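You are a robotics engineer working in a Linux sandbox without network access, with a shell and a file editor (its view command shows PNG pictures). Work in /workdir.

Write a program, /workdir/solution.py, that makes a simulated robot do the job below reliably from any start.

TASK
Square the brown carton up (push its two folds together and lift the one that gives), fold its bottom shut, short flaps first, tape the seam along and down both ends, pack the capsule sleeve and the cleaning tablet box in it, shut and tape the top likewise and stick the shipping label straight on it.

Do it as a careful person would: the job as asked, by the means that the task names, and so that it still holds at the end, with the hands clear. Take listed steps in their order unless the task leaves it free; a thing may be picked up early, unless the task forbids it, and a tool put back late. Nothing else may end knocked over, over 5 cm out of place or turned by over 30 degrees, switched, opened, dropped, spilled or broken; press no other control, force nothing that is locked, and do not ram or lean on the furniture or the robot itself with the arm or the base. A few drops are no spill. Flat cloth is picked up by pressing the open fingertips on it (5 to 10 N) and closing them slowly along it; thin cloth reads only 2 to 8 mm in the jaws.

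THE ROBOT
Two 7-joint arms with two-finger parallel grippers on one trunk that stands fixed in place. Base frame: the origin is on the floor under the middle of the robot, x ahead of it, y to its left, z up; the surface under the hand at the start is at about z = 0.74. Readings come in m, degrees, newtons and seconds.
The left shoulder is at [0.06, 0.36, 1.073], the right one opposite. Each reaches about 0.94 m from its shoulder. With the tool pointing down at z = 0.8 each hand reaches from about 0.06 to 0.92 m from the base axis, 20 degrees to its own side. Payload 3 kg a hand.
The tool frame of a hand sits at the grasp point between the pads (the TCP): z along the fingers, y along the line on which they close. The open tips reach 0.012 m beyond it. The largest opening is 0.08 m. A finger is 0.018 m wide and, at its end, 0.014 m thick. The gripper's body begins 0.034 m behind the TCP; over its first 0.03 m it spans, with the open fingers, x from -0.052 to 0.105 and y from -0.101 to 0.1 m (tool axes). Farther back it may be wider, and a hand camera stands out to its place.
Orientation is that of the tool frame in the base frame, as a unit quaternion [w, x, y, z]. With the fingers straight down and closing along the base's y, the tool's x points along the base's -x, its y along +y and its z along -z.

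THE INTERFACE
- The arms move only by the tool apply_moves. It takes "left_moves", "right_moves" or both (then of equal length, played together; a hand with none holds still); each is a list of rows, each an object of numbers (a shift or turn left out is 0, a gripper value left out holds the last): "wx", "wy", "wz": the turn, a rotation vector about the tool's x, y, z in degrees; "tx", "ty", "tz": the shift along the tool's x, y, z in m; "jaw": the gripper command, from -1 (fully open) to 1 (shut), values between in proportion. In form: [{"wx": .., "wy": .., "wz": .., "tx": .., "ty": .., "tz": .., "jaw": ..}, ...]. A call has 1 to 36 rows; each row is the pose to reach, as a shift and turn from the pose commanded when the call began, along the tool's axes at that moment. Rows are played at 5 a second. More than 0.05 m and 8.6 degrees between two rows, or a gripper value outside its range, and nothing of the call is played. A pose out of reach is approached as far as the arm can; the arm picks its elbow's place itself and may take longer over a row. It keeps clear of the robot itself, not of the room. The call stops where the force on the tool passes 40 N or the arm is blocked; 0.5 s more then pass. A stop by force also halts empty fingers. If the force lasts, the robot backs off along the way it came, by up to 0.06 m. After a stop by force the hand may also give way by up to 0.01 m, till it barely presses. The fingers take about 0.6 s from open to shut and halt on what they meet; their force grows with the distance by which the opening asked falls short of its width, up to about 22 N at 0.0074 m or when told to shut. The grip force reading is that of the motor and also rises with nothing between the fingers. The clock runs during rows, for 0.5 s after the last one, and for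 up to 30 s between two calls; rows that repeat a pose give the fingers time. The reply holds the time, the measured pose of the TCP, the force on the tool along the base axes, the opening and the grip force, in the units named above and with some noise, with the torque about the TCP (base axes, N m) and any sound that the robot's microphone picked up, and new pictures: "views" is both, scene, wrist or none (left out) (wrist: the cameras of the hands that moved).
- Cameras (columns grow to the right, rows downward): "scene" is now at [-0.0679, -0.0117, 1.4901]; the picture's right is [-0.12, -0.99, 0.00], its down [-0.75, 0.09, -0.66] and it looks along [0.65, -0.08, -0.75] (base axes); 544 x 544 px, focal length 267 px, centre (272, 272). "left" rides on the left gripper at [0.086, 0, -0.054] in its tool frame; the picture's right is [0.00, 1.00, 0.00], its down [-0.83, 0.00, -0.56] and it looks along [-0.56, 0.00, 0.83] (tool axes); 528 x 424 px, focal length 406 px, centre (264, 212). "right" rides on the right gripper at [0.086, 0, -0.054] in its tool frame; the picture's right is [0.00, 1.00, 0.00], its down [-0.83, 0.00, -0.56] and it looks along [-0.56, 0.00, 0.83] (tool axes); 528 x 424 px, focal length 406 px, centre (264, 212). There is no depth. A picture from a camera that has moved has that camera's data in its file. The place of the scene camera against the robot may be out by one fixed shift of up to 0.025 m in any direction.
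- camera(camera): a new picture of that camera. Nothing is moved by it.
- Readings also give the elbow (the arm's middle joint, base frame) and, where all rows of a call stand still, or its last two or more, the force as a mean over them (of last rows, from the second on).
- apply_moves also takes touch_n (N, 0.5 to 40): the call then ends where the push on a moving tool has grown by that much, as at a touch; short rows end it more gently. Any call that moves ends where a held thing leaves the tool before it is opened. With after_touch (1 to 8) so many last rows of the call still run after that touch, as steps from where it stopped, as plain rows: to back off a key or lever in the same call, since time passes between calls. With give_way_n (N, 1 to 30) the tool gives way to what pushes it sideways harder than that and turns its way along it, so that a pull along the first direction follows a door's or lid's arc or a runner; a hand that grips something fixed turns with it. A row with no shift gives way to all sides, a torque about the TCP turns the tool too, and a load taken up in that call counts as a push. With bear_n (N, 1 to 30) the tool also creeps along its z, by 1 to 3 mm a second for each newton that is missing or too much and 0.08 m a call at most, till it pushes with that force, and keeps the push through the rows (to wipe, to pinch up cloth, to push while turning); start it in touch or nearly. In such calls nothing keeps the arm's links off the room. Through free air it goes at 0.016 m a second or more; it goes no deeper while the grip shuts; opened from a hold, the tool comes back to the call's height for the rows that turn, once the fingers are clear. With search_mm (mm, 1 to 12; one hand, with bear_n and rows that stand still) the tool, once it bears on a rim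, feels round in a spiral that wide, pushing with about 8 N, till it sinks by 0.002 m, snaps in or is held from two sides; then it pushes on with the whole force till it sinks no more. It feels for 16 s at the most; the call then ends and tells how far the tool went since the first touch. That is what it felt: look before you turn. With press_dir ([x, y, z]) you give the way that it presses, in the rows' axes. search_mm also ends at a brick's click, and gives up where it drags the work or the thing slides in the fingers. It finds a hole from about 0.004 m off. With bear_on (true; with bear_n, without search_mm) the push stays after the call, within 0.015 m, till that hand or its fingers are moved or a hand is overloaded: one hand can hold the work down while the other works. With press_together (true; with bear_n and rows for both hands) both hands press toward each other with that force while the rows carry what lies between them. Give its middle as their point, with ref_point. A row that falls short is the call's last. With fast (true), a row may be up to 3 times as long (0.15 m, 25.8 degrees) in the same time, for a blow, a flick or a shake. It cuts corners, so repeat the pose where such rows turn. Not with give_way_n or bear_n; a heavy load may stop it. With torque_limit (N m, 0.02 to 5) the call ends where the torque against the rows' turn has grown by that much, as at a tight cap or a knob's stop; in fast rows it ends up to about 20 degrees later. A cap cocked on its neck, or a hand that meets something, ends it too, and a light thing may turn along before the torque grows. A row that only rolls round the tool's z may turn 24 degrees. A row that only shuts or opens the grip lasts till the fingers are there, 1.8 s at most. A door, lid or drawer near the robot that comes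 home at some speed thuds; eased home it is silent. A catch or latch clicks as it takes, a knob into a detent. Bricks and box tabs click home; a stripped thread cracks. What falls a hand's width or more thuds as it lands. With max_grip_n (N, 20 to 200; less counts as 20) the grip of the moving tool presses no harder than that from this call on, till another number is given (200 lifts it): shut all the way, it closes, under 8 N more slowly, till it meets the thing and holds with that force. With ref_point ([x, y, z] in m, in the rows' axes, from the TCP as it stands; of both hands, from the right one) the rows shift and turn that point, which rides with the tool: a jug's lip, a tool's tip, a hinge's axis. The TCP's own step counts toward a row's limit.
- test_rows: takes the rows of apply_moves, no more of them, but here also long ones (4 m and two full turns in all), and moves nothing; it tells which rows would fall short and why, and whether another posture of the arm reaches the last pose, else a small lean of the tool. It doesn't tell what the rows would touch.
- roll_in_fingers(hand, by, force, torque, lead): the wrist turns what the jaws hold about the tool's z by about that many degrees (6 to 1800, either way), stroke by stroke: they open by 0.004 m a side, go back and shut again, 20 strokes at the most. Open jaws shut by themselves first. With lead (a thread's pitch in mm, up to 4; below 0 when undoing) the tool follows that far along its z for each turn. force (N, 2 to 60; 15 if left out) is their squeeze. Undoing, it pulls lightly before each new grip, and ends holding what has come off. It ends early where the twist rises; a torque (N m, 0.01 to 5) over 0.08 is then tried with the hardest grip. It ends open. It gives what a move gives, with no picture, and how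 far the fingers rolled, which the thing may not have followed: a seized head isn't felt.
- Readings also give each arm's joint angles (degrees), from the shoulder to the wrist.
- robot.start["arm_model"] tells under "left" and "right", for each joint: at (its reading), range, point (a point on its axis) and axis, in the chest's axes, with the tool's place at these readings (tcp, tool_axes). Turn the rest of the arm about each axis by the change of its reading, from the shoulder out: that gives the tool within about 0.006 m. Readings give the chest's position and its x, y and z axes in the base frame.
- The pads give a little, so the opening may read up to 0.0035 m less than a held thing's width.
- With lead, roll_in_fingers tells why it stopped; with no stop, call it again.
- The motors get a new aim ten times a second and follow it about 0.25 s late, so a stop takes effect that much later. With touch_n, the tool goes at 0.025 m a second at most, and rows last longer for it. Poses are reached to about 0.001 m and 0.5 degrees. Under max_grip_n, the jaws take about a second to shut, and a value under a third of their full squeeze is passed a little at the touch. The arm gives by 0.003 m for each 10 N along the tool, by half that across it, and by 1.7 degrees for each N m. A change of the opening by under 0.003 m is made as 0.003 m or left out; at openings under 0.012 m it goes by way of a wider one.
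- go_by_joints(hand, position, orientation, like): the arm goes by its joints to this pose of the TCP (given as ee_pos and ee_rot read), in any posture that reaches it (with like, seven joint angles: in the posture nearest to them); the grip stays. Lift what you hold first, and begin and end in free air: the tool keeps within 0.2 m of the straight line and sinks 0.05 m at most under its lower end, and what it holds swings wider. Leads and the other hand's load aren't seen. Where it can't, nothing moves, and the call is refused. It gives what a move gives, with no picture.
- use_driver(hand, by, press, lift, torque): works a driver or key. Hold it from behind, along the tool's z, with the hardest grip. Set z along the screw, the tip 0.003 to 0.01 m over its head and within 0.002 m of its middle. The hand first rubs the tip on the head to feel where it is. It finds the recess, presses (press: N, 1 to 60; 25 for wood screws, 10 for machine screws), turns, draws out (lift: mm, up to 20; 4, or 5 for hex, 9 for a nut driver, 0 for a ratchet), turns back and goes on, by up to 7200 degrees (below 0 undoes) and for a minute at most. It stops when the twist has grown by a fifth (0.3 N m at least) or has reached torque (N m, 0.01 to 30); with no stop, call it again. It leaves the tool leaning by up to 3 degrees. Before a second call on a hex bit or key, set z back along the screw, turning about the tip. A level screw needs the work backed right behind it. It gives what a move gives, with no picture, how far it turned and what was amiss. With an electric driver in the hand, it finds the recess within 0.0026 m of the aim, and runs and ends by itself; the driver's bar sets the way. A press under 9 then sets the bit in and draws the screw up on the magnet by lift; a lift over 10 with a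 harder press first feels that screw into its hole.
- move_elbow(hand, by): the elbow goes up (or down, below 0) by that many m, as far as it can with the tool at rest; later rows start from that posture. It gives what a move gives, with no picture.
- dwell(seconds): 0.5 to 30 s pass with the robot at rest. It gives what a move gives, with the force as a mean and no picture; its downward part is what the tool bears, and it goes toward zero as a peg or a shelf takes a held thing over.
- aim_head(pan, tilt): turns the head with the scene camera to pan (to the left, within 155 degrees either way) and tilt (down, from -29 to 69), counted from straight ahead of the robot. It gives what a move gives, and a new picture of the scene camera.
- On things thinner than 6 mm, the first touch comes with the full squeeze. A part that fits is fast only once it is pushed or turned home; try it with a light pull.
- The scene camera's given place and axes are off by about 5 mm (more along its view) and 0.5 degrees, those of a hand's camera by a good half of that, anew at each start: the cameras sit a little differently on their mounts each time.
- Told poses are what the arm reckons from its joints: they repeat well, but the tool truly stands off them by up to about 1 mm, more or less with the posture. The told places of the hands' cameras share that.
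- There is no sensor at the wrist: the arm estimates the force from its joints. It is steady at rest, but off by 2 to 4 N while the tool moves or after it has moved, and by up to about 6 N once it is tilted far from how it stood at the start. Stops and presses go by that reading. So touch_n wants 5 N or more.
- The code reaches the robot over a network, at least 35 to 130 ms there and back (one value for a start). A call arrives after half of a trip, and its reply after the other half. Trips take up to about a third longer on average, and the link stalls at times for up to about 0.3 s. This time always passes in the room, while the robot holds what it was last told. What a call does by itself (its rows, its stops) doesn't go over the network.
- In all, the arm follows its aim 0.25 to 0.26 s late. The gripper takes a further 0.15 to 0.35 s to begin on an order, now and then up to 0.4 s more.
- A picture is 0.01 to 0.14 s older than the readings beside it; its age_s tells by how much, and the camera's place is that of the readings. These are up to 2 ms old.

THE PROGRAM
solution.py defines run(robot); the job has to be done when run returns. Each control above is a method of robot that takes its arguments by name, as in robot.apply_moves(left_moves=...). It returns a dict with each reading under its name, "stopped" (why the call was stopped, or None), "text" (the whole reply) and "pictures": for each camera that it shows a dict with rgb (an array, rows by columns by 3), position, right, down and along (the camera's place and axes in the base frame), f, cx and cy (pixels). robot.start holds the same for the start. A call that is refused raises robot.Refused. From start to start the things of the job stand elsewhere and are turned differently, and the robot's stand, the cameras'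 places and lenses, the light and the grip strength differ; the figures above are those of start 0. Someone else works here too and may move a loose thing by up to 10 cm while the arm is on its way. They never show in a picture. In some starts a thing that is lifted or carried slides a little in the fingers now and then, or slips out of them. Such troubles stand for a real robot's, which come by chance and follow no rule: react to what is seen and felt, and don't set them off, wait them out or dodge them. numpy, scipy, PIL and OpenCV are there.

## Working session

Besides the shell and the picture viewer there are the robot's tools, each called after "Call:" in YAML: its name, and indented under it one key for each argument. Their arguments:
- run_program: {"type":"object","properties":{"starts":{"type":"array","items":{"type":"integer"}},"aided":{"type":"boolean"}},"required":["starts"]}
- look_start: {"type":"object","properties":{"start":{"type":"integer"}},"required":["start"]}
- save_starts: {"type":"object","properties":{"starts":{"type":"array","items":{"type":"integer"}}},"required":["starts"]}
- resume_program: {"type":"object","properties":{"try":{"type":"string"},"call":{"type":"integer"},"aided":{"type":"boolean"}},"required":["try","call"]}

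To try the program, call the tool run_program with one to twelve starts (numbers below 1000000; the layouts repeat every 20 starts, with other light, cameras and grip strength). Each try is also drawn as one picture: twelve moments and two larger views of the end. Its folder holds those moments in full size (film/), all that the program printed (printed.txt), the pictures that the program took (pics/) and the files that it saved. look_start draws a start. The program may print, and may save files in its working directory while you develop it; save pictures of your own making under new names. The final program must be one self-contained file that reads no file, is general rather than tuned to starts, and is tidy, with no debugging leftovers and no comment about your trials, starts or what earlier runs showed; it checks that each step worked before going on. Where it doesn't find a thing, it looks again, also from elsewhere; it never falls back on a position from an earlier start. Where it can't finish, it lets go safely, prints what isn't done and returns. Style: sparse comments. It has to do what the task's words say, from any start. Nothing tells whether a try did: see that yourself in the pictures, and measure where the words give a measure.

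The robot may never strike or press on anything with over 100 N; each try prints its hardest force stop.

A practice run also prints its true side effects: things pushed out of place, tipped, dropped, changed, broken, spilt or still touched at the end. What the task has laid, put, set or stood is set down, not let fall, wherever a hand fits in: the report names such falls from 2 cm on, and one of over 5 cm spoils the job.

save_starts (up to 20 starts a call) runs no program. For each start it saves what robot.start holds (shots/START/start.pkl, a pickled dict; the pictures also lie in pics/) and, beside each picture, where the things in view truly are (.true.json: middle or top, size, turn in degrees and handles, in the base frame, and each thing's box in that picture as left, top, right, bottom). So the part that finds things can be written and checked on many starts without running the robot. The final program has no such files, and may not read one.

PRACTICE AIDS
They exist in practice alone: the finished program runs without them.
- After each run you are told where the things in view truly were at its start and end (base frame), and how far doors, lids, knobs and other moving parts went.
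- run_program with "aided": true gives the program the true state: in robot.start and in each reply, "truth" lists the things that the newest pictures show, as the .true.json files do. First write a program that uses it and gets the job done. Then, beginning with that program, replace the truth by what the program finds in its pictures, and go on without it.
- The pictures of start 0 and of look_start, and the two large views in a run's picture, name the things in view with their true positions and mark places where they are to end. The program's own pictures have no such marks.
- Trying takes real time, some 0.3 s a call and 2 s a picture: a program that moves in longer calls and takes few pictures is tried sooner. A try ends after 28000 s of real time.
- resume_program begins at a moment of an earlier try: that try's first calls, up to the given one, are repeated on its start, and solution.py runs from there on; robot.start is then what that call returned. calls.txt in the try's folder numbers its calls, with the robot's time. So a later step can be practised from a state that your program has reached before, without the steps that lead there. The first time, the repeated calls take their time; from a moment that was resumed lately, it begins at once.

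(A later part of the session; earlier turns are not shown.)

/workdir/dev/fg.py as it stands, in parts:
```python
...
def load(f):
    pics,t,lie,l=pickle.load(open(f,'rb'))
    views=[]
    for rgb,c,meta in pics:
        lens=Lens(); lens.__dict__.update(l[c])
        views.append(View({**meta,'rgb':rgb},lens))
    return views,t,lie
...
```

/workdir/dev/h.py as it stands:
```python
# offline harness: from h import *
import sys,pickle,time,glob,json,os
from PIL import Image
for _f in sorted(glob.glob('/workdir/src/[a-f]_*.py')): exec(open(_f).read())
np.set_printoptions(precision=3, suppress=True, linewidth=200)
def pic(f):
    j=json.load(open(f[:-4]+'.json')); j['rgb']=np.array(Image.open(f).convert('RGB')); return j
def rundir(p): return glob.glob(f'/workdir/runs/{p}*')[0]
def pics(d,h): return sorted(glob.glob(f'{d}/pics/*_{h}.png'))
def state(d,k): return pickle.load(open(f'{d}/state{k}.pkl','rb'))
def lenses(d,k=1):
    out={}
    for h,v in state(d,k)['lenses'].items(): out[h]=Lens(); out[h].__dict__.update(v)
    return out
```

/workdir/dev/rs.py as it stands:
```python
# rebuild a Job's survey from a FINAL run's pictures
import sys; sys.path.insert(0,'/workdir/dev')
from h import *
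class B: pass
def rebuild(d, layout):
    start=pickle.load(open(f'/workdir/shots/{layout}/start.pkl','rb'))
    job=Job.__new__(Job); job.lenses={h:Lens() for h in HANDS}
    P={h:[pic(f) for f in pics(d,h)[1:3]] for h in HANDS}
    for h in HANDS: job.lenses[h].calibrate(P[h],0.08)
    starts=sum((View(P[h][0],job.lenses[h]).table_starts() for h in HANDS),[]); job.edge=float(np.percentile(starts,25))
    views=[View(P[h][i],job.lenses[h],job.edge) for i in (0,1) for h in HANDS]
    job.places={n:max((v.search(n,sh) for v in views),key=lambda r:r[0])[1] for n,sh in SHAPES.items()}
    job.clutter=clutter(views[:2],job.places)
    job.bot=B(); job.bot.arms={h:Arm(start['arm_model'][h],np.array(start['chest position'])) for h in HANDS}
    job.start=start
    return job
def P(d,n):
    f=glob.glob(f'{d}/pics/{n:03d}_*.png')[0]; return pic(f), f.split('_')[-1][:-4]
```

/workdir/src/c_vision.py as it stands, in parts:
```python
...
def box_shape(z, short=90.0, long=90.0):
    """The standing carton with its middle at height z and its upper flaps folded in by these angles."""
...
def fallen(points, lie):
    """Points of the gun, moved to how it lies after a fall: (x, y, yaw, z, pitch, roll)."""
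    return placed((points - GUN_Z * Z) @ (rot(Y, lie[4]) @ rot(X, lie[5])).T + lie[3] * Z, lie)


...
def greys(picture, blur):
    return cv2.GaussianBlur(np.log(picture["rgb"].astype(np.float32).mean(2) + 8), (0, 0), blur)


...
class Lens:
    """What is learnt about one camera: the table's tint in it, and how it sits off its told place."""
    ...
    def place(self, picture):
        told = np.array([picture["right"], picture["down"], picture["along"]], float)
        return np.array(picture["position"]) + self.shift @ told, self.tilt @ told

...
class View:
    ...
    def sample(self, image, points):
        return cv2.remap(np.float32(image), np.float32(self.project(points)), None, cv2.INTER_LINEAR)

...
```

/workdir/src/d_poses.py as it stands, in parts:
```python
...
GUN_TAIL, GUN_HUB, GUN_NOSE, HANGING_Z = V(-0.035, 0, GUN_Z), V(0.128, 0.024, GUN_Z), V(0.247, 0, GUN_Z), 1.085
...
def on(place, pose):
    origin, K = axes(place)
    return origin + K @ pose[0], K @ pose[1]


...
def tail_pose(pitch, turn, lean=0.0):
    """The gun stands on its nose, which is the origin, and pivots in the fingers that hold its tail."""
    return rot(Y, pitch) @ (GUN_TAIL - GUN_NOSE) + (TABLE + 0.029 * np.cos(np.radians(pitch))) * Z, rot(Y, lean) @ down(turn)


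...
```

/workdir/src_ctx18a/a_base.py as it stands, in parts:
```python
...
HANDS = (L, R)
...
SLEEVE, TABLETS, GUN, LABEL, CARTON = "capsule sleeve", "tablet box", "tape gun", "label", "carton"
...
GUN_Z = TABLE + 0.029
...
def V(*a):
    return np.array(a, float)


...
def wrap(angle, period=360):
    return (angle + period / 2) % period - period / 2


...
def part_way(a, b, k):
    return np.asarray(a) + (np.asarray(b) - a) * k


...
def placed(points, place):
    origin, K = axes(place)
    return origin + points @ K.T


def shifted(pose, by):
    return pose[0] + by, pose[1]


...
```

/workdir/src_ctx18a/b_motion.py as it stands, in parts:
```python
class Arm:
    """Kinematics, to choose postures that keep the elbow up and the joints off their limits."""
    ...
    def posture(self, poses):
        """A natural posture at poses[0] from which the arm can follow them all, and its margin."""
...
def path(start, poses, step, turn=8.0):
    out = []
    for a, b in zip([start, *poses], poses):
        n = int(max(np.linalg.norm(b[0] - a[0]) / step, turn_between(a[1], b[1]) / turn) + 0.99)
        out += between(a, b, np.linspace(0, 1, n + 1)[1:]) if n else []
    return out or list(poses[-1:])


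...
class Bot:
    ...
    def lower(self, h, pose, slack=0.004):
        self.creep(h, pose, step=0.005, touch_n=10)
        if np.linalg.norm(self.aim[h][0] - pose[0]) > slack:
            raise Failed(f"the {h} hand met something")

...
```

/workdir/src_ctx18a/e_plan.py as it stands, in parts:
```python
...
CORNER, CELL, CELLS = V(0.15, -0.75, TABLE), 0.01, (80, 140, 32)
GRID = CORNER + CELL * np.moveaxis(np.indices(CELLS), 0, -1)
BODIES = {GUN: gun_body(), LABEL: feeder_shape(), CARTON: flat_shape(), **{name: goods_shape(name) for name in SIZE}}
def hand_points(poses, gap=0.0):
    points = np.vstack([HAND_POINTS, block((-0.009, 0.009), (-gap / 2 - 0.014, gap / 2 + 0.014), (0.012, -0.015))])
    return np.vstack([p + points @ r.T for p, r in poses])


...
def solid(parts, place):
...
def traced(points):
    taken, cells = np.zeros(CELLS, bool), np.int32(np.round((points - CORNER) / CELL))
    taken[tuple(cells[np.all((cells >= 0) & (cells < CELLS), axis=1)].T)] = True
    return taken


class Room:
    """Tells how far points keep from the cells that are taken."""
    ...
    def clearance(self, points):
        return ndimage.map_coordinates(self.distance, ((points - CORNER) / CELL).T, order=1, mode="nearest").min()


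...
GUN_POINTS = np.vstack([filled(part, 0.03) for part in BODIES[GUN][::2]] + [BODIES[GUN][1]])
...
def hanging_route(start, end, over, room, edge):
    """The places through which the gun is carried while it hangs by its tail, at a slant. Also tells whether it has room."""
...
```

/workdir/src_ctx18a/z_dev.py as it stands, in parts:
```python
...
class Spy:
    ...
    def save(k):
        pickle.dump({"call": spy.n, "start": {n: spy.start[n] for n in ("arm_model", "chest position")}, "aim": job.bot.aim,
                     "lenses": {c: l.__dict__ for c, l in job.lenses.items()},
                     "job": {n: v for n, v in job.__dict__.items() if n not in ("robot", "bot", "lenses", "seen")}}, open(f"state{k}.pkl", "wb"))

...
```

View /tmp/m.png

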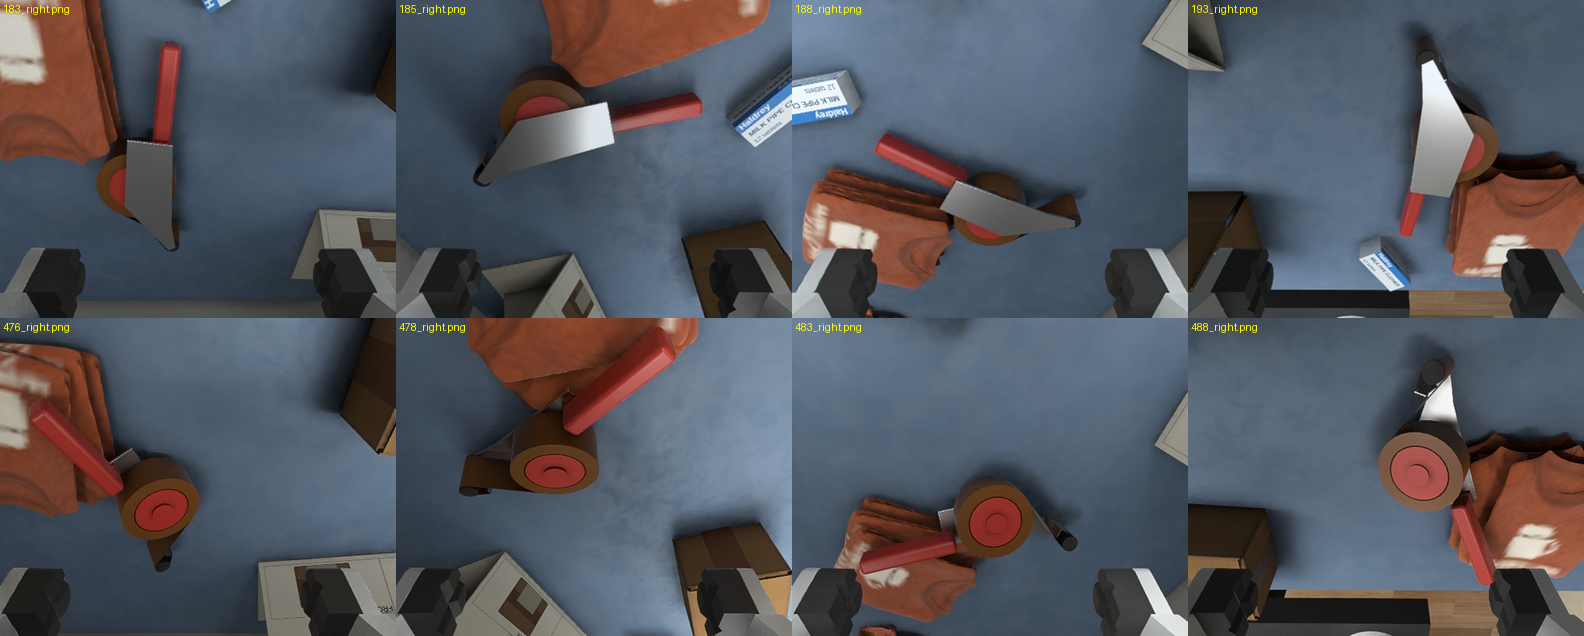

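```bash
cd /workdir && cat > /tmp/b.py <<'EOF'
import sys; sys.path.insert(0,'/workdir/dev')
from rs import *
F=pickle.load(open('/workdir/dev/fail154.pkl','rb'))
ims=[]
for lay,o in F.items():
    arms={h:Arm(o['start']['arm_model'][h],np.array(o['start']['chest position'])) for h in HANDS}
    extra=[solid(BODIES[TABLETS],V(0.34,-0.44,-150))] if lay==6 else []
    room=Room(o['clutter'],solid(BODIES[LABEL],o['places'][LABEL]),solid(box_shape(o['z'],85,48),o['bench']),*extra)
    lie=o['lie']; place=o['places'][GUN]; arm=arms[R]; edge=o['edge']
    print('lay',lay,'body clearance',room.clearance(fallen(GUN_POINTS,lie)))
    yaw, pitch, over = lie[2], lie[4], 180 * (abs(wrap(lie[5])) > 90)
    nose, spin = fallen(GUN_TAIL, lie) - on((0, 0, yaw), tail_pose(pitch, 0))[0], wrap(place[2] - yaw - over)
    print('nose',nose,'tail',fallen(GUN_TAIL,lie))
    rises = {(turn, lean): [shifted(on((0, 0, yaw), tail_pose(part_way(pitch, 90, k), turn, lean * (1 - k))), nose) for k in np.linspace(0, 1, 8)]
             for turn, lean in ((0, 0), (0, 20), (0, -10), (180, 0), (180, -20), (180, 10))}
    for g,rise in rises.items(): print(g,'%.3f'%room.clearance(hand_points(rise[:1])),'%.1f'%arm.posture(rise)[1])
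    goals = [V(x, *place[1:]) for x in (place[0], 0.44, 0.47) if x >= max(place[0], 0.41)]
    for by, goal in itertools.product((spin, spin - np.copysign(360, spin)), goals):
        end = V(*placed(GUN_NOSE, goal)[:2], yaw + over + by)
        route, free = hanging_route(V(*nose[:2], yaw + over), V(*on(end, tail_pose(70, 0))[0][:2], end[2]), over, room, edge)
        print(by,goal,free,route.round(2).tolist())
    h=o['clutter'].sum(2).astype(np.float32)
    img=cv2.applyColorMap(np.uint8(np.clip(h*8+40*(h>0),0,255)),cv2.COLORMAP_INFERNO)[...,::-1].copy()
    for n,p in ((GUN,place),): img[solid(BODIES[n],p).any(2)]+=np.uint8([0,90,0])
    img[traced(fallen(GUN_POINTS,lie)).any(2)]=255
    img[solid(box_shape(o['z'],85,48),o['bench']).any(2)]=(120,80,0)
    for e in extra: img[e.any(2)]=(0,0,255)
    ims.append(cv2.resize(img[::-1,::-1],None,fx=5,fy=5,interpolation=cv2.INTER_NEAREST))
Image.fromarray(np.hstack(ims)).save('/tmp/cl.png')
EOF
python /tmp/b.py
```

```text
lay 6 body clearance -0.014174322169309327
nose [ 0.733 -0.523  0.001] tail [ 0.456 -0.474  0.762]
(0, 0) -0.037 21.2
(0, 20) -0.043 33.1
(0, -10) -0.035 18.6
(180, 0) -0.037 16.6
(180, -20) -0.034 6.2
(180, 10) -0.040 21.5
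-170.0 [ 0.492 -0.442  0.   ] True [[0.73, -0.52, 530.0], [0.72, -0.43, 320.0], [0.64, -0.44, 360.0], [0.64, -0.44, 360.0]]
190.0 [ 0.492 -0.442  0.   ] True [[0.73, -0.52, 530.0], [0.7, -0.49, 550.0], [0.68, -0.47, 720.0], [0.64, -0.44, 720.0]]
lay 4 body clearance -0.05127705981938292
nose [ 0.716 -0.418 -0.009] tail [ 0.468 -0.531  0.832]
(0, 0) -0.056 25.4
(0, 20) -0.065 35.9
(0, -10) -0.051 23.5
(180, 0) -0.056 -42.9
(180, -20) -0.046 1.8
(180, 10) -0.060 -24.9
-26.75 [ 0.472 -0.388 -2.25 ] True [[0.72, -0.42, 24.5], [0.7, -0.42, 24.5], [0.63, -0.39, 24.5], [0.62, -0.39, -2.25]]
333.25 [ 0.472 -0.388 -2.25 ] True [[0.72, -0.42, 24.5], [0.66, -0.34, 14.5], [0.66, -0.33, 357.75], [0.62, -0.39, 357.75]]
```

View /tmp/cl.png

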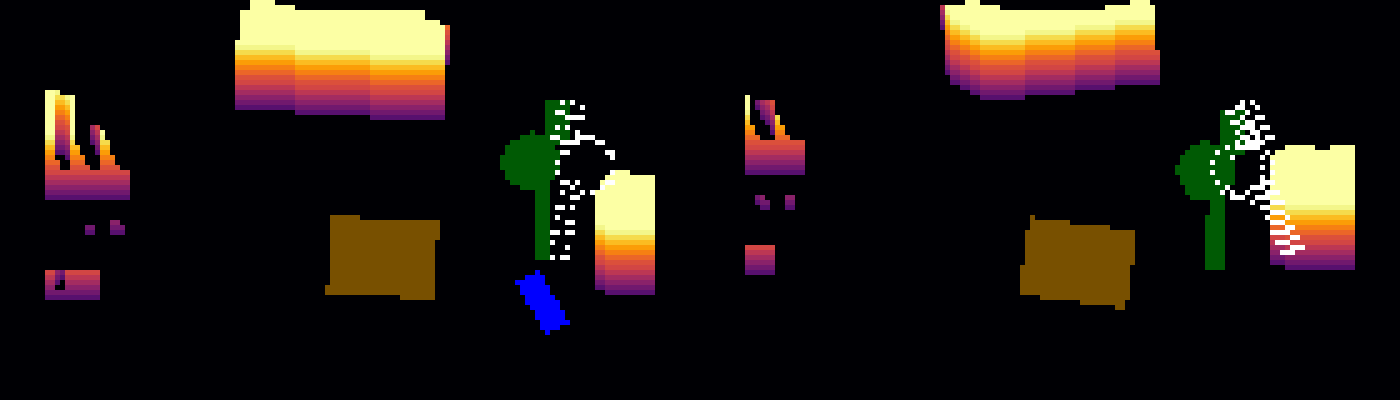

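```bash
cd /workdir; python - <<'EOF'
import json,glob
for lay in range(20):
    T={}
    for f in glob.glob(f'/workdir/shots/{lay}/pics/*.true.json'):
        j=json.load(open(f)); j=j if isinstance(j,list) else j.get('things',j)
        for t in j: T[t['name']]=t
    if lay==0: print(list(T)); print([t for n,t in T.items() if 'shirt' in n.lower() or 'tee' in n.lower()][:2])
    print(lay,[(n[:14],[round(v,3) for v in t['centre']],t.get('size')) for n,t in T.items() if ('shirt' in n.lower() or 'tee' in n.lower())][-2:])
EOF
```

```text
['brown carton', 'capsule sleeve', 'brown carton inside', 'cleaning tablet box', 'shipping label', 'red tape gun', 'label feeder', 'brown carton back top flap', 'brown carton left wall', 'brown carton left top flap', 'brown carton back wall', 'brown carton left bottom flap', 'brown carton front top flap', 'leaflet', 'brown carton front bottom flap', 'long dark post']
[]
0 []
1 []
2 [('folded orange ', [0.471, -0.735, 0.791], [0.189, 0.229, 0.021])]
3 []
4 []
5 []
6 []
7 [('folded orange ', [0.472, -0.635, 0.791], [0.189, 0.229, 0.021])]
8 []
9 []
10 []
11 []
12 []
13 []
14 []
15 []
16 []
17 []
18 []
19 []
```

```bash
cd /workdir && cat > /tmp/c.py <<'EOF'
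import sys; sys.path.insert(0,'/workdir/dev')
from rs import *
F=pickle.load(open('/workdir/dev/fail154.pkl','rb'))
for lay,d,ns in ((6,'154_start6006',(183,185,188,193)),(4,'154_start6004',(476,478,483,488))):
    o=F[lay]; lens=Lens(); lens.__dict__.update(o['lenses'][R])
    views=[View(P('/workdir/runs/'+d,n)[0],lens) for n in ns]
    c=o['clutter'].copy()
    for v in views:
        m=cv2.erode(np.float32(v.table*v.over_table),np.ones((5,5)))
        c&=~(v.sample(m,GRID.reshape(80,-1,3)).reshape(CELLS)>0.5)
    np.set_printoptions(linewidth=250)
    print(lay); print(c.sum(2)[18:52:2,24::-1][::-1])
    # photo consistency
    foot=ndimage.binary_erosion(o['clutter'][...,0],np.ones((3,3)))&(GRID[...,0,1]<-0.45)
    for k in range(0,16):
        pts=GRID[:,:,k][foot][None]
        S=[(v.sample(greys({'rgb':v.rgb},2)-greys({'rgb':v.rgb},12),pts)[0],v.sample(v.over_table,pts)[0]>0.99) for v in views]
        cs=[np.corrcoef(a[0][a[1]&b[1]],b[0][a[1]&b[1]])[0,1] for a,b in itertools.combinations(S,2) if (a[1]&b[1]).sum()>40]
        print(k,np.round(cs,2))
EOF
python /tmp/c.py
```

```text
6
[[ 0  0  0  0  0  0  0  0  0  0  0  0  0  0  0  0  0  0  0  0  0  0  0  0  0]
 [ 0  0  0  0  0  0  0  0  0  0  0  0  0  0  0  0  0  0  0  0  0  0  0  0  0]
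 [ 0  0  0  0  0  0  0  0  0  0  0  0  0  0  0  0  0  0  0  0  0  0  0  0  0]
 [ 0  0  0  0  0  0 10  9  8  7  0  0  0  0  1  2  0  0  0  0  0  0  0  0  0]
 [ 0  0  0  0  0 11  9 12 14 15 16 12  4  4  5  5  0  0  0  0  0  0  0  0  0]
 [ 0  0  0  0 14 10 13 15 16 17 17 17 14  8  8 14  0  0  0  0  0  0  0  0  0]
 [ 0  0  0  0  9 13 13 15 16 17 20 22 23 24 22 22  0  0  0  0  0  0  0  0  0]
 [ 0  0  0  0  9 10 12 14 17 18 21 22 25 24 25 24  0  0  0  0  0  0  0  0  0]
 [ 0  0  0  0 10 11 13 17 20 24 25 26 28 28 28 28  0  0  0  0  0  0  0  0  0]
 [ 0  0  0  0 11 14 15 17 18 21 23 24 24 24 24 24  0  0  0  0  0  0  0  0  0]
 [ 0  0  0  0  7 10 13 15 18 20 20 20 20 20 20 20  0  0  0  0  0  0  0  0  0]
 [ 0  0  0  0  7 10 12 14 16 16 16 16 16 16 16 16  0  0  0  0  0  0  0  0  0]
 [ 0  0  0  0  7 10 11 11 11 13 13 13 13 13 13 13  0  0  0  0  0  0  0  0  0]
 [ 0  0  0  0  7  7  9  9  9  9  9  9  9  9  9  9  0  0  0  0  0  0  0  0  0]
 [ 0  0  0  0  3  3  5  5  5  5  5  5  5  5  5  5  0  0  0  0  0  0  0  0  0]
 [ 0  0  0  0  0  0  0  0  0  0  0  0  0  0  0  0  0  0  0  0  0  0  0  0  0]
 [ 0  0  0  0  0  0  0  0  0  0  0  0  0  0  0  0  0  0  0  0  0  0  0  0  0]]
0 [ 0.19 -0.    0.12  0.07 -0.02 -0.04]
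1 [ 0.17 -0.15  0.09  0.04  0.15  0.03]
2 [ 0.13 -0.11  0.17 -0.06  0.2   0.02]
3 [-0.01 -0.36  0.17 -0.18 -0.06 -0.03]
4 [ 0.02 -0.29  0.   -0.06 -0.21  0.08]
5 [0.25 0.31 0.23 0.05 0.39 0.28]
6 [0.38 0.79 0.24 0.25 0.3  0.21]
7 [ 0.03  0.18  0.22  0.09 -0.18  0.08]
8 [-0.12 -0.2   0.13 -0.02 -0.08 -0.07]
9 [-0.12 -0.26  0.08  0.16 -0.05  0.26]
10 [ 0.02  0.01 -0.14  0.09 -0.07  0.25]
11 [-0.09 -0.03 -0.04 -0.1  -0.08 -0.04]
12 [-0.05 -0.26 -0.13  0.16 -0.    0.16]
13 [ 0.01 -0.37 -0.09 -0.05 -0.1  -0.12]
14 [ 0.07 -0.35  0.12  0.    0.03]
15 [ 0.04  0.14 -0.03]
4
[[ 0  0  4  6  7  8  9 11  0  0  0 15 16 16 18 18  0  0  0  0  0  0  0  0  0]
 [ 5  3  2  6  6  6  6  8 12 13 13 17 18 18 18 20  0  0  0  0  0  0  0  0  0]
 [ 8  9  9  5  8 10 11 13 14 14 16 16 21 22 22 22  0  0  0  0  0  0  0  0  0]
 [10 12 14 16 11 10 10 12 12 13 13 18 23 25 25 25  0  0  0  0  0  0  0  0  0]
 [14 14 18 20 19 14 13 12 14 16 17 25 27 26 27 26  0  0  0  0  0  0  0  0  0]
 [16 20 21 23 23 21 18 20 20 23 21 27 26 26 26 26  0  0  0  0  0  0  0  0  0]
 [19 20 22 21 21 22 24 24 24 23 24 23 24 23 24 23  0  0  0  0  0  0  0  0  0]
 [14 17 17 18 19 21 21 21 21 21 21 21 21 21 20 21  0  0  0  0  0  0  0  0  0]
 [12 15 17 17 17 16 17 16 17 16 17 17 16 17 16 17  0  0  0  0  0  0  0  0  0]
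 [10 13 14 14 14 14 14 14 14 14 14 14 14 14 14 14  0  0  0  0  0  0  0  0  0]
 [ 8  9 11 11 11 11 11 11 11 11 11 11 11 11 11 11  0  0  0  0  0  0  0  0  0]
 [ 5  5  7  7  7  7  7  7  7  7  7  7  7  7  7  7  0  0  0  0  0  0  0  0  0]
 [ 0  0  3  3  3  3  3  3  3  3  3  3  3  3  3  3  0  0  0  0  0  0  0  0  0]
 [ 0  0  0  0  0  0  0  0  0  0  0  0  0  0  0  0  0  0  0  0  0  0  0  0  0]
 [ 0  0  0  0  0  0  0  0  0  0  0  0  0  0  0  0  0  0  0  0  0  0  0  0  0]
 [ 0  0  0  0  0  0  0  0  0  0  0  0  0  0  0  0  0  0  0  0  0  0  0  0  0]
 [ 0  0  0  0  0  0  0  0  0  0  0  0  0  0  0  0  0  0  0  0  0  0  0  0  0]]
0 [ 0.13 -0.16 -0.02 -0.05 -0.14  0.04]
1 [ 0.   -0.17  0.05  0.08 -0.09  0.03]
2 [ 0.03 -0.09  0.1   0.06 -0.08 -0.  ]
3 [-0.09 -0.02  0.1  -0.12 -0.05  0.02]
4 [-0.08  0.19  0.14  0.01 -0.13  0.06]
5 [ 0.04  0.4   0.23  0.12 -0.01  0.19]
6 [0.22 0.57 0.25 0.12 0.15 0.27]
7 [-0.08  0.38  0.15 -0.09  0.    0.14]
8 [-0.24  0.1   0.15  0.15  0.02  0.07]
9 [ 0.09  0.15  0.15 -0.01  0.19 -0.1 ]
10 [ 0.26  0.1   0.1  -0.13  0.27 -0.27]
11 [-0.15  0.05 -0.07 -0.2   0.16 -0.18]
12 [-0.22  0.07 -0.02  0.14 -0.05 -0.07]
13 [-0.03 -0.06 -0.11  0.03  0.08  0.01]
14 [ 0.16 -0.17 -0.04 -0.03  0.01 -0.02]
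15 [-0.01 -0.17  0.3   0.07  0.12  0.01]
```

```bash
cd /workdir && ls runs/*/fallen*.pkl | wc -l; ls runs/*/fallen*.pkl | cut -d/ -f2 | uniq -c; cat > /tmp/d.py <<'EOF'
import sys; sys.path.insert(0,'/workdir/dev')
from rs import *
LAY=pickle.load(open('/workdir/dev/layouts.pkl','rb'))
F=pickle.load(open('/workdir/dev/fail154.pkl','rb'))
sets=[]
for lay,d,ns in ((6,'154_start6006',(183,185,188,193)),(6,'154_start6006',(260,263,265,269)),(4,'154_start6004',(476,478,483,488)),(4,'154_start6004',(400,402,404,408))):
    o=F[lay]; lens=Lens(); lens.__dict__.update(o['lenses'][R])
    sets.append((d,o['clutter'],[(P('/workdir/runs/'+d,n)[0],lens) for n in ns],o['lie']))
for f in sorted(glob.glob('/workdir/runs/*/fallen*.pkl')):
    shots,t,lie,ls=pickle.load(open(f,'rb')); d=os.path.dirname(f)
    st=sorted(glob.glob(d+'/state*.pkl'))
    c=None
    for s in st:
        c=pickle.load(open(s,'rb'))['job'].get('clutter')
        if c is not None: break
    if c is None or c.shape!=CELLS: continue
    V_=[]
    for rgb,h,meta in shots:
        lens=Lens(); lens.__dict__.update(ls[h]); V_.append(({**meta,'rgb':rgb},lens))
    sets.append((f[14:],c,V_,lie))
pickle.dump([(n,c,[(p,l.__dict__) for p,l in v],lie) for n,c,v,lie in sets],open('/tmp/sets.pkl','wb'))
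print(len(sets))
EOF
python /tmp/d.py
cat > /tmp/e.py <<'EOF'
import sys; sys.path.insert(0,'/workdir/dev')
from rs import *
sets=pickle.load(open('/tmp/sets.pkl','rb'))
for name,c,vs,lie in sets:
    views=[]
    for p,l in vs:
        lens=Lens(); lens.__dict__.update(l); views.append((View(p,lens),np.clip(greys(p,2)-greys(p,10),-0.3,0.3)))
    things,n=ndimage.label(c[...,0]); out=[]
    for k in range(1,n+1):
        foot=ndimage.binary_erosion(things==k,np.ones((3,3)))
        if foot.sum()<60: continue
        pts=GRID[foot]   # cells x levels x 3
        S=[(v.sample(d,pts),v.sample(v.over_table,pts)>0.99) for v,d in views]
        num=sum((a*b*m*w).sum(0) for (a,m),(b,w) in itertools.combinations(S,2)); den=sum(((a*a+b*b)/2*m*w).sum(0) for (a,m),(b,w) in itertools.combinations(S,2))
        cnt=sum((m&w).sum(0) for (a,m),(b,w) in itertools.combinations(S,2))
        if np.isscalar(num): continue
        r=(num/(den+2.0))[:14]; j=3+r[3:].argmax()
        if cnt[j]>0: out.append('(%.2f,%.2f) lvl %d r%.2f n%d'%(*GRID[foot][:,0,:2].mean(0),j,r[j],cnt[j]))
    print(name[:30],len(views),'-' if lie is None else fallen(V(0.06,0,GUN_Z),lie)[:2].round(2),' | '.join(out))
EOF
python /tmp/e.py
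```

```text
127
     17 127_start2019
     12 128_start2019
     15 129_start2019
      4 130_start2019
     11 131_start2019
      3 132_start2006
      7 133_start508
      1 134_start608
      1 134_start609
      9 136_start617
      5 146_start4002
     26 147_start615
      2 148_start615
     14 149_start615
131
154_start6006 4 [ 0.55 -0.49] (0.47,-0.61) lvl 6 r0.27 n860 | (0.82,-0.04) lvl 3 r0.16 n32
154_start6006 4 [ 0.55 -0.49] (0.47,-0.61) lvl 6 r0.51 n1275
154_start6004 4 [ 0.55 -0.49] (0.53,-0.58) lvl 6 r0.24 n1272 | (0.85,-0.05) lvl 3 r0.05 n38
154_start6004 4 [ 0.55 -0.49] (0.53,-0.58) lvl 6 r0.51 n1382 | (0.85,-0.05) lvl 5 r0.11 n10
127_start2019/fallen145.pkl 4 [ 0.53 -0.41] (0.58,-0.55) lvl 6 r0.31 n1796 | (0.87,-0.00) lvl 3 r0.08 n5
127_start2019/fallen165.pkl 4 [ 0.55 -0.35] (0.58,-0.55) lvl 6 r0.35 n2294
127_start2019/fallen212.pkl 4 [ 0.5  -0.42] (0.87,-0.00) lvl 5 r0.40 n86
127_start2019/fallen226.pkl 4 [ 0.53 -0.33] (0.58,-0.55) lvl 6 r0.35 n2325
127_start2019/fallen242.pkl 4 [ 0.51 -0.32] (0.58,-0.55) lvl 6 r0.29 n1308
127_start2019/fallen260.pkl 4 [ 0.52 -0.3 ] (0.58,-0.55) lvl 6 r0.30 n1214
127_start2019/fallen278.pkl 4 [ 0.52 -0.3 ] (0.58,-0.55) lvl 4 r0.25 n1097
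127_start2019/fallen296.pkl 4 [ 0.51 -0.3 ] (0.58,-0.55) lvl 4 r0.26 n1080
127_start2019/fallen314.pkl 4 [ 0.51 -0.3 ] (0.58,-0.55) lvl 4 r0.26 n1112
127_start2019/fallen332.pkl 4 [ 0.51 -0.3 ] (0.58,-0.55) lvl 4 r0.26 n1066
127_start2019/fallen353.pkl 4 [ 0.51 -0.3 ] (0.58,-0.55) lvl 4 r0.26 n1040
127_start2019/fallen371.pkl 4 [ 0.51 -0.3 ] (0.58,-0.55) lvl 4 r0.26 n1056
127_start2019/fallen389.pkl 4 [ 0.51 -0.3 ] (0.58,-0.55) lvl 4 r0.26 n1029
127_start2019/fallen407.pkl 4 [ 0.51 -0.3 ] (0.58,-0.55) lvl 4 r0.27 n1043
127_start2019/fallen425.pkl 4 [ 0.51 -0.3 ] (0.58,-0.55) lvl 3 r0.26 n1082
127_start2019/fallen443.pkl 4 [ 0.51 -0.3 ] (0.58,-0.55) lvl 4 r0.26 n1050
127_start2019/fallen461.pkl 4 [ 0.51 -0.3 ] (0.58,-0.55) lvl 4 r0.27 n1045
128_start2019/fallen146.pkl 4 [ 0.72 -0.32] (0.87,-0.00) lvl 6 r0.35 n58
128_start2019/fallen152.pkl 3 [ 0.63 -0.26] (0.58,-0.55) lvl 6 r0.17 n304 | (0.87,-0.00) lvl 6 r0.24 n255
128_start2019/fallen170.pkl 4 [ 0.6  -0.31] (0.58,-0.55) lvl 6 r0.14 n349 | (0.87,-0.00) lvl 5 r0.34 n262
128_start2019/fallen188.pkl 4 [ 0.59 -0.37] (0.58,-0.55) lvl 6 r0.35 n996 | (0.87,-0.00) lvl 5 r0.19 n47
128_start2019/fallen206.pkl 4 [ 0.6  -0.31] (0.58,-0.55) lvl 6 r0.47 n1924 | (0.87,-0.00) lvl 4 r0.03 n1
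128_start2019/fallen223.pkl 4 [ 0.59 -0.37] (0.58,-0.55) lvl 6 r0.42 n1079 | (0.87,-0.00) lvl 5 r0.19 n37
128_start2019/fallen240.pkl 4 [ 0.59 -0.31] (0.58,-0.55) lvl 6 r0.48 n1994 | (0.87,-0.00) lvl 3 r0.02 n1
128_start2019/fallen257.pkl 4 [ 0.58 -0.38] (0.58,-0.55) lvl 6 r0.46 n1200 | (0.87,-0.00) lvl 4 r0.17 n22
128_start2019/fallen277.pkl 4 [ 0.58 -0.32] (0.58,-0.55) lvl 6 r0.49 n2064 | (0.87,-0.00) lvl 3 r0.01 n1
128_start2019/fallen294.pkl 4 [ 0.57 -0.38] (0.58,-0.55) lvl 6 r0.48 n1258 | (0.87,-0.00) lvl 3 r0.13 n19
128_start2019/fallen314.pkl 4 [ 0.57 -0.32] (0.58,-0.55) lvl 6 r0.50 n2094 | (0.87,-0.00) lvl 3 r0.01 n1
128_start2019/fallen330.pkl 4 [ 0.57 -0.26] (0.58,-0.55) lvl 6 r0.51 n1297 | (0.87,-0.00) lvl 4 r0.09 n7
129_start2019/fallen146.pkl 4 [ 0.6  -0.32] (0.58,-0.55) lvl 3 r0.00 n1 | (0.87,-0.00) lvl 4 r0.34 n127
129_start2019/fallen157.pkl 4 [ 0.6  -0.32] (0.58,-0.55) lvl 6 r0.47 n1252 | (0.87,-0.00) lvl 4 r0.15 n28
129_start2019/fallen172.pkl 4 [ 0.6  -0.22] (0.58,-0.55) lvl 6 r0.46 n1285 | (0.87,-0.00) lvl 6 r0.11 n19
129_start2019/fallen193.pkl 4 [ 0.56 -0.35] (0.58,-0.55) lvl 6 r0.19 n136 | (0.87,-0.00) lvl 4 r0.34 n162
129_start2019/fallen207.pkl 4 [ 0.56 -0.35] (0.58,-0.55) lvl 6 r0.50 n1783 | (0.87,-0.00) lvl 3 r0.08 n5
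129_start2019/fallen247.pkl 3 [0.49 0.2 ] 
129_start2019/fallen262.pkl 4 [0.49 0.2 ] 
129_start2019/fallen277.pkl 4 [0.49 0.2 ] 
129_start2019/fallen292.pkl 4 [0.49 0.2 ] 
129_start2019/fallen307.pkl 4 [0.49 0.2 ] 
129_start2019/fallen318.pkl 3 [0.49 0.2 ] (0.87,-0.00) lvl 3 r0.00 n1
129_start2019/fallen333.pkl 4 [0.49 0.2 ] 
129_start2019/fallen348.pkl 4 [0.49 0.2 ] 
129_start2019/fallen363.pkl 4 [0.49 0.2 ] 
129_start2019/fallen378.pkl 4 [0.49 0.2 ] 
130_start2019/fallen147.pkl 3 [0.52 0.16] 
130_start2019/fallen170.pkl 4 [0.52 0.16] (0.87,-0.00) lvl 3 r0.12 n11
130_start2019/fallen200.pkl 4 - (0.87,-0.00) lvl 4 r0.08 n3
130_start2019/fallen216.pkl 4 [ 0.56 -0.35] (0.58,-0.55) lvl 6 r0.55 n1708 | (0.87,-0.00) lvl 3 r0.04 n4
131_start2019/fallen147.pkl 4 [ 0.51 -0.29] (0.58,-0.55) lvl 6 r0.17 n134 | (0.87,-0.00) lvl 3 r0.02 n49
131_start2019/fallen165.pkl 4 [ 0.59 -0.31] (0.58,-0.55) lvl 6 r0.58 n739
131_start2019/fallen180.pkl 4 [ 0.59 -0.23] (0.58,-0.55) lvl 6 r0.43 n1080 | (0.87,-0.00) lvl 4 r0.12 n16
131_start2019/fallen200.pkl 4 [ 0.56 -0.36] (0.58,-0.55) lvl 6 r0.55 n1838 | (0.87,-0.00) lvl 3 r0.02 n2
131_start2019/fallen247.pkl 4 [ 0.57 -0.09] (0.87,-0.00) lvl 3 r0.23 n110
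131_start2019/fallen273.pkl 4 [ 0.57 -0.36] (0.58,-0.55) lvl 6 r0.52 n1859 | (0.87,-0.00) lvl 4 r0.04 n2
131_start2019/fallen317.pkl 4 [ 0.46 -0.21] (0.58,-0.55) lvl 6 r0.25 n262 | (0.87,-0.00) lvl 4 r0.03 n8
131_start2019/fallen334.pkl 4 [ 0.45 -0.2 ] (0.58,-0.55) lvl 6 r0.07 n44 | (0.87,-0.00) lvl 3 r0.02 n5
131_start2019/fallen356.pkl 4 [ 0.58 -0.36] (0.58,-0.55) lvl 6 r0.49 n1877 | (0.87,-0.00) lvl 4 r0.04 n4
131_start2019/fallen410.pkl 4 [ 0.5 -0.1] (0.87,-0.00) lvl 5 r0.17 n79
131_start2019/fallen431.pkl 4 [ 0.62 -0.09] (0.87,-0.00) lvl 5 r0.04 n18
132_start2006/fallen165.pkl 4 [0.4  0.13] (0.82,-0.04) lvl 5 r0.43 n89
132_start2006/fallen177.pkl 3 [0.39 0.12] (0.82,-0.04) lvl 3 r0.03 n1
132_start2006/fallen203.pkl 4 [ 0.56 -0.44] (0.47,-0.61) lvl 6 r0.43 n977 | (0.82,-0.04) lvl 3 r0.08 n2
133_start508/fallen168.pkl 4 [ 0.46 -0.19] (0.53,-0.54) lvl 6 r0.39 n419 | (0.85,0.09) lvl 6 r0.05 n2
133_start508/fallen182.pkl 4 [ 0.44 -0.18] (0.53,-0.54) lvl 5 r0.02 n11
133_start508/fallen201.pkl 3 [ 0.72 -0.14] (0.53,-0.54) lvl 5 r0.08 n25 | (0.85,0.09) lvl 3 r-0.01 n216
133_start508/fallen208.pkl 3 [ 0.72 -0.14] (0.85,0.09) lvl 7 r0.21 n764
133_start508/fallen220.pkl 3 [ 0.65 -0.24] (0.85,0.09) lvl 7 r0.22 n729
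133_start508/fallen234.pkl 4 [ 0.65 -0.24] (0.53,-0.54) lvl 5 r0.22 n116 | (0.85,0.09) lvl 6 r0.12 n246
133_start508/fallen260.pkl 4 [ 0.52 -0.34] (0.53,-0.54) lvl 6 r0.54 n1680
134_start608/fallen174.pkl 4 [ 0.51 -0.36] (0.53,-0.55) lvl 6 r0.47 n1665
134_start609/fallen322.pkl 4 [ 0.43 -0.45] (0.48,-0.61) lvl 6 r0.56 n1248 | (0.80,-0.12) lvl 3 r0.11 n17
136_start617/fallen165.pkl 4 [ 0.53 -0.42] (0.53,-0.58) lvl 6 r0.44 n1416 | (0.82,-0.07) lvl 4 r0.22 n315
136_start617/fallen181.pkl 4 [ 0.46 -0.35] (0.53,-0.58) lvl 6 r0.48 n1799 | (0.82,-0.07) lvl 9 r0.06 n10
136_start617/fallen206.pkl 3 [ 0.57 -0.36] (0.53,-0.58) lvl 5 r0.18 n255 | (0.82,-0.07) lvl 4 r0.09 n562
136_start617/fallen220.pkl 4 [ 0.57 -0.36] (0.53,-0.58) lvl 6 r0.33 n996 | (0.82,-0.07) lvl 4 r0.26 n386
136_start617/fallen241.pkl 4 [ 0.56 -0.4 ] (0.53,-0.58) lvl 6 r0.45 n1483 | (0.82,-0.07) lvl 4 r0.07 n181
136_start617/fallen451.pkl 4 [ 0.44 -0.33] (0.53,-0.58) lvl 6 r0.17 n58 | (0.82,-0.07) lvl 8 r0.04 n515
136_start617/fallen463.pkl 4 [ 0.44 -0.33] (0.53,-0.58) lvl 6 r0.59 n635
136_start617/fallen481.pkl 4 [ 0.46 -0.4 ] (0.53,-0.58) lvl 6 r0.58 n606
136_start617/fallen502.pkl 4 [ 0.56 -0.4 ] (0.53,-0.58) lvl 6 r0.56 n1530 | (0.82,-0.07) lvl 5 r0.04 n4
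146_start4002/fallen345.pkl 4 [ 0.45 -0.22] (0.80,-0.18) lvl 4 r0.17 n28
146_start4002/fallen362.pkl 4 [ 0.46 -0.31] (0.80,-0.18) lvl 4 r0.34 n233
146_start4002/fallen387.pkl 4 [ 0.34 -0.35] (0.80,-0.18) lvl 6 r0.41 n147
146_start4002/fallen397.pkl 3 [ 0.34 -0.35] 
146_start4002/fallen415.pkl 4 [ 0.42 -0.52] (0.80,-0.18) lvl 4 r0.22 n25
147_start615/fallen305.pkl 4 [ 0.54 -0.42] (0.47,-0.61) lvl 6 r0.54 n1108 | (0.81,-0.17) lvl 3 r0.22 n35
147_start615/fallen327.pkl 4 [ 0.41 -0.44] (0.47,-0.61) lvl 5 r0.09 n570 | (0.81,-0.17) lvl 5 r0.18 n781
147_start615/fallen337.pkl 3 [ 0.4  -0.45] (0.47,-0.61) lvl 6 r0.40 n603
147_start615/fallen355.pkl 3 [ 0.4 -0.4] (0.47,-0.61) lvl 6 r0.39 n611
147_start615/fallen371.pkl 4 [ 0.52 -0.4 ] (0.47,-0.61) lvl 6 r0.50 n867 | (0.81,-0.17) lvl 3 r0.05 n10
147_start615/fallen392.pkl 4 [ 0.42 -0.47] (0.47,-0.61) lvl 6 r0.44 n537 | (0.81,-0.17) lvl 4 r0.19 n835
147_start615/fallen404.pkl 4 [ 0.42 -0.48] (0.47,-0.61) lvl 6 r0.37 n1290
147_start615/fallen425.pkl 4 [ 0.38 -0.48] (0.47,-0.61) lvl 6 r0.47 n688 | (0.81,-0.17) lvl 3 r0.20 n620
147_start615/fallen435.pkl 3 [ 0.39 -0.48] (0.47,-0.61) lvl 6 r0.37 n631
147_start615/fallen448.pkl 2 [ 0.34 -0.47] (0.47,-0.61) lvl 6 r0.17 n128
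147_start615/fallen466.pkl 3 [ 0.34 -0.47] (0.47,-0.61) lvl 6 r0.36 n581
147_start615/fallen487.pkl 4 [ 0.51 -0.37] (0.47,-0.61) lvl 6 r0.42 n716 | (0.81,-0.17) lvl 3 r0.15 n32
147_start615/fallen508.pkl 4 [ 0.56 -0.42] (0.47,-0.61) lvl 6 r0.54 n848 | (0.81,-0.17) lvl 3 r0.22 n360
147_start615/fallen528.pkl 4 [ 0.56 -0.42] (0.47,-0.61) lvl 6 r0.43 n1042 | (0.81,-0.17) lvl 3 r0.16 n75
147_start615/fallen548.pkl 3 [ 0.31 -0.49] (0.47,-0.61) lvl 6 r0.36 n581
147_start615/fallen556.pkl 2 [ 0.31 -0.49] (0.47,-0.61) lvl 3 r0.11 n78
147_start615/fallen576.pkl 4 [ 0.54 -0.42] (0.47,-0.61) lvl 6 r0.35 n296 | (0.81,-0.17) lvl 7 r0.20 n905
147_start615/fallen594.pkl 4 [ 0.54 -0.42] (0.47,-0.61) lvl 6 r0.43 n1089 | (0.81,-0.17) lvl 3 r0.15 n35
147_start615/fallen614.pkl 4 [ 0.53 -0.34] (0.47,-0.61) lvl 6 r0.27 n148 | (0.81,-0.17) lvl 7 r0.18 n995
147_start615/fallen632.pkl 4 [ 0.47 -0.34] (0.47,-0.61) lvl 6 r0.45 n287 | (0.81,-0.17) lvl 3 r0.22 n610
147_start615/fallen647.pkl 4 [ 0.53 -0.34] (0.47,-0.61) lvl 6 r0.27 n138 | (0.81,-0.17) lvl 7 r0.19 n964
147_start615/fallen665.pkl 4 [ 0.47 -0.34] (0.47,-0.61) lvl 6 r0.47 n296 | (0.81,-0.17) lvl 3 r0.21 n603
147_start615/fallen680.pkl 4 [ 0.53 -0.34] (0.47,-0.61) lvl 6 r0.25 n140 | (0.81,-0.17) lvl 7 r0.19 n971
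147_start615/fallen698.pkl 4 [ 0.47 -0.34] (0.47,-0.61) lvl 6 r0.48 n318 | (0.81,-0.17) lvl 3 r0.22 n579
147_start615/fallen718.pkl 4 [ 0.53 -0.34] (0.47,-0.61) lvl 6 r0.26 n151 | (0.81,-0.17) lvl 7 r0.18 n993
147_start615/fallen733.pkl 4 [ 0.54 -0.42] (0.47,-0.61) lvl 6 r0.34 n285 | (0.81,-0.17) lvl 7 r0.19 n878
148_start615/fallen495.pkl 4 [ 0.57 -0.48] (0.47,-0.61) lvl 6 r0.49 n758 | (0.81,-0.17) lvl 3 r0.18 n37
148_start615/fallen505.pkl 4 [ 0.57 -0.48] (0.47,-0.61) lvl 6 r0.47 n1191 | (0.81,-0.17) lvl 3 r0.18 n280
149_start615/fallen305.pkl 4 [ 0.54 -0.42] (0.47,-0.61) lvl 6 r0.53 n1104 | (0.81,-0.17) lvl 3 r0.24 n42
149_start615/fallen337.pkl 4 [ 0.37 -0.32] (0.47,-0.61) lvl 5 r0.03 n5 | (0.81,-0.17) lvl 7 r0.28 n1132
149_start615/fallen347.pkl 3 [ 0.37 -0.32] (0.47,-0.61) lvl 7 r0.03 n8
149_start615/fallen367.pkl 3 [ 0.48 -0.4 ] (0.47,-0.61) lvl 6 r0.50 n496
149_start615/fallen391.pkl 4 [ 0.56 -0.42] (0.47,-0.61) lvl 6 r0.34 n850 | (0.81,-0.17) lvl 7 r0.37 n250
149_start615/fallen411.pkl 4 [ 0.56 -0.42] (0.47,-0.61) lvl 6 r0.51 n1057 | (0.81,-0.17) lvl 4 r0.38 n57
149_start615/fallen427.pkl 3 [ 0.33 -0.43] (0.47,-0.61) lvl 6 r0.49 n344
149_start615/fallen441.pkl 2 [ 0.33 -0.43] (0.47,-0.61) lvl 6 r0.24 n76
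149_start615/fallen461.pkl 4 [ 0.54 -0.42] (0.47,-0.61) lvl 5 r0.20 n327 | (0.81,-0.17) lvl 7 r0.25 n901
149_start615/fallen490.pkl 4 [ 0.54 -0.35] (0.47,-0.61) lvl 6 r0.22 n734 | (0.81,-0.17) lvl 4 r0.29 n434
149_start615/fallen506.pkl 4 [ 0.55 -0.33] (0.47,-0.61) lvl 5 r0.17 n20 | (0.81,-0.17) lvl 7 r0.20 n1677
149_start615/fallen528.pkl 4 [ 0.55 -0.33] (0.47,-0.61) lvl 6 r0.28 n382 | (0.81,-0.17) lvl 5 r0.35 n179
149_start615/fallen549.pkl 4 [ 0.49 -0.43] (0.47,-0.61) lvl 6 r0.47 n1101 | (0.81,-0.17) lvl 4 r0.18 n319
149_start615/fallen570.pkl 4 [ 0.55 -0.42] (0.47,-0.61) lvl 6 r0.31 n834 | (0.81,-0.17) lvl 4 r0.29 n325
```

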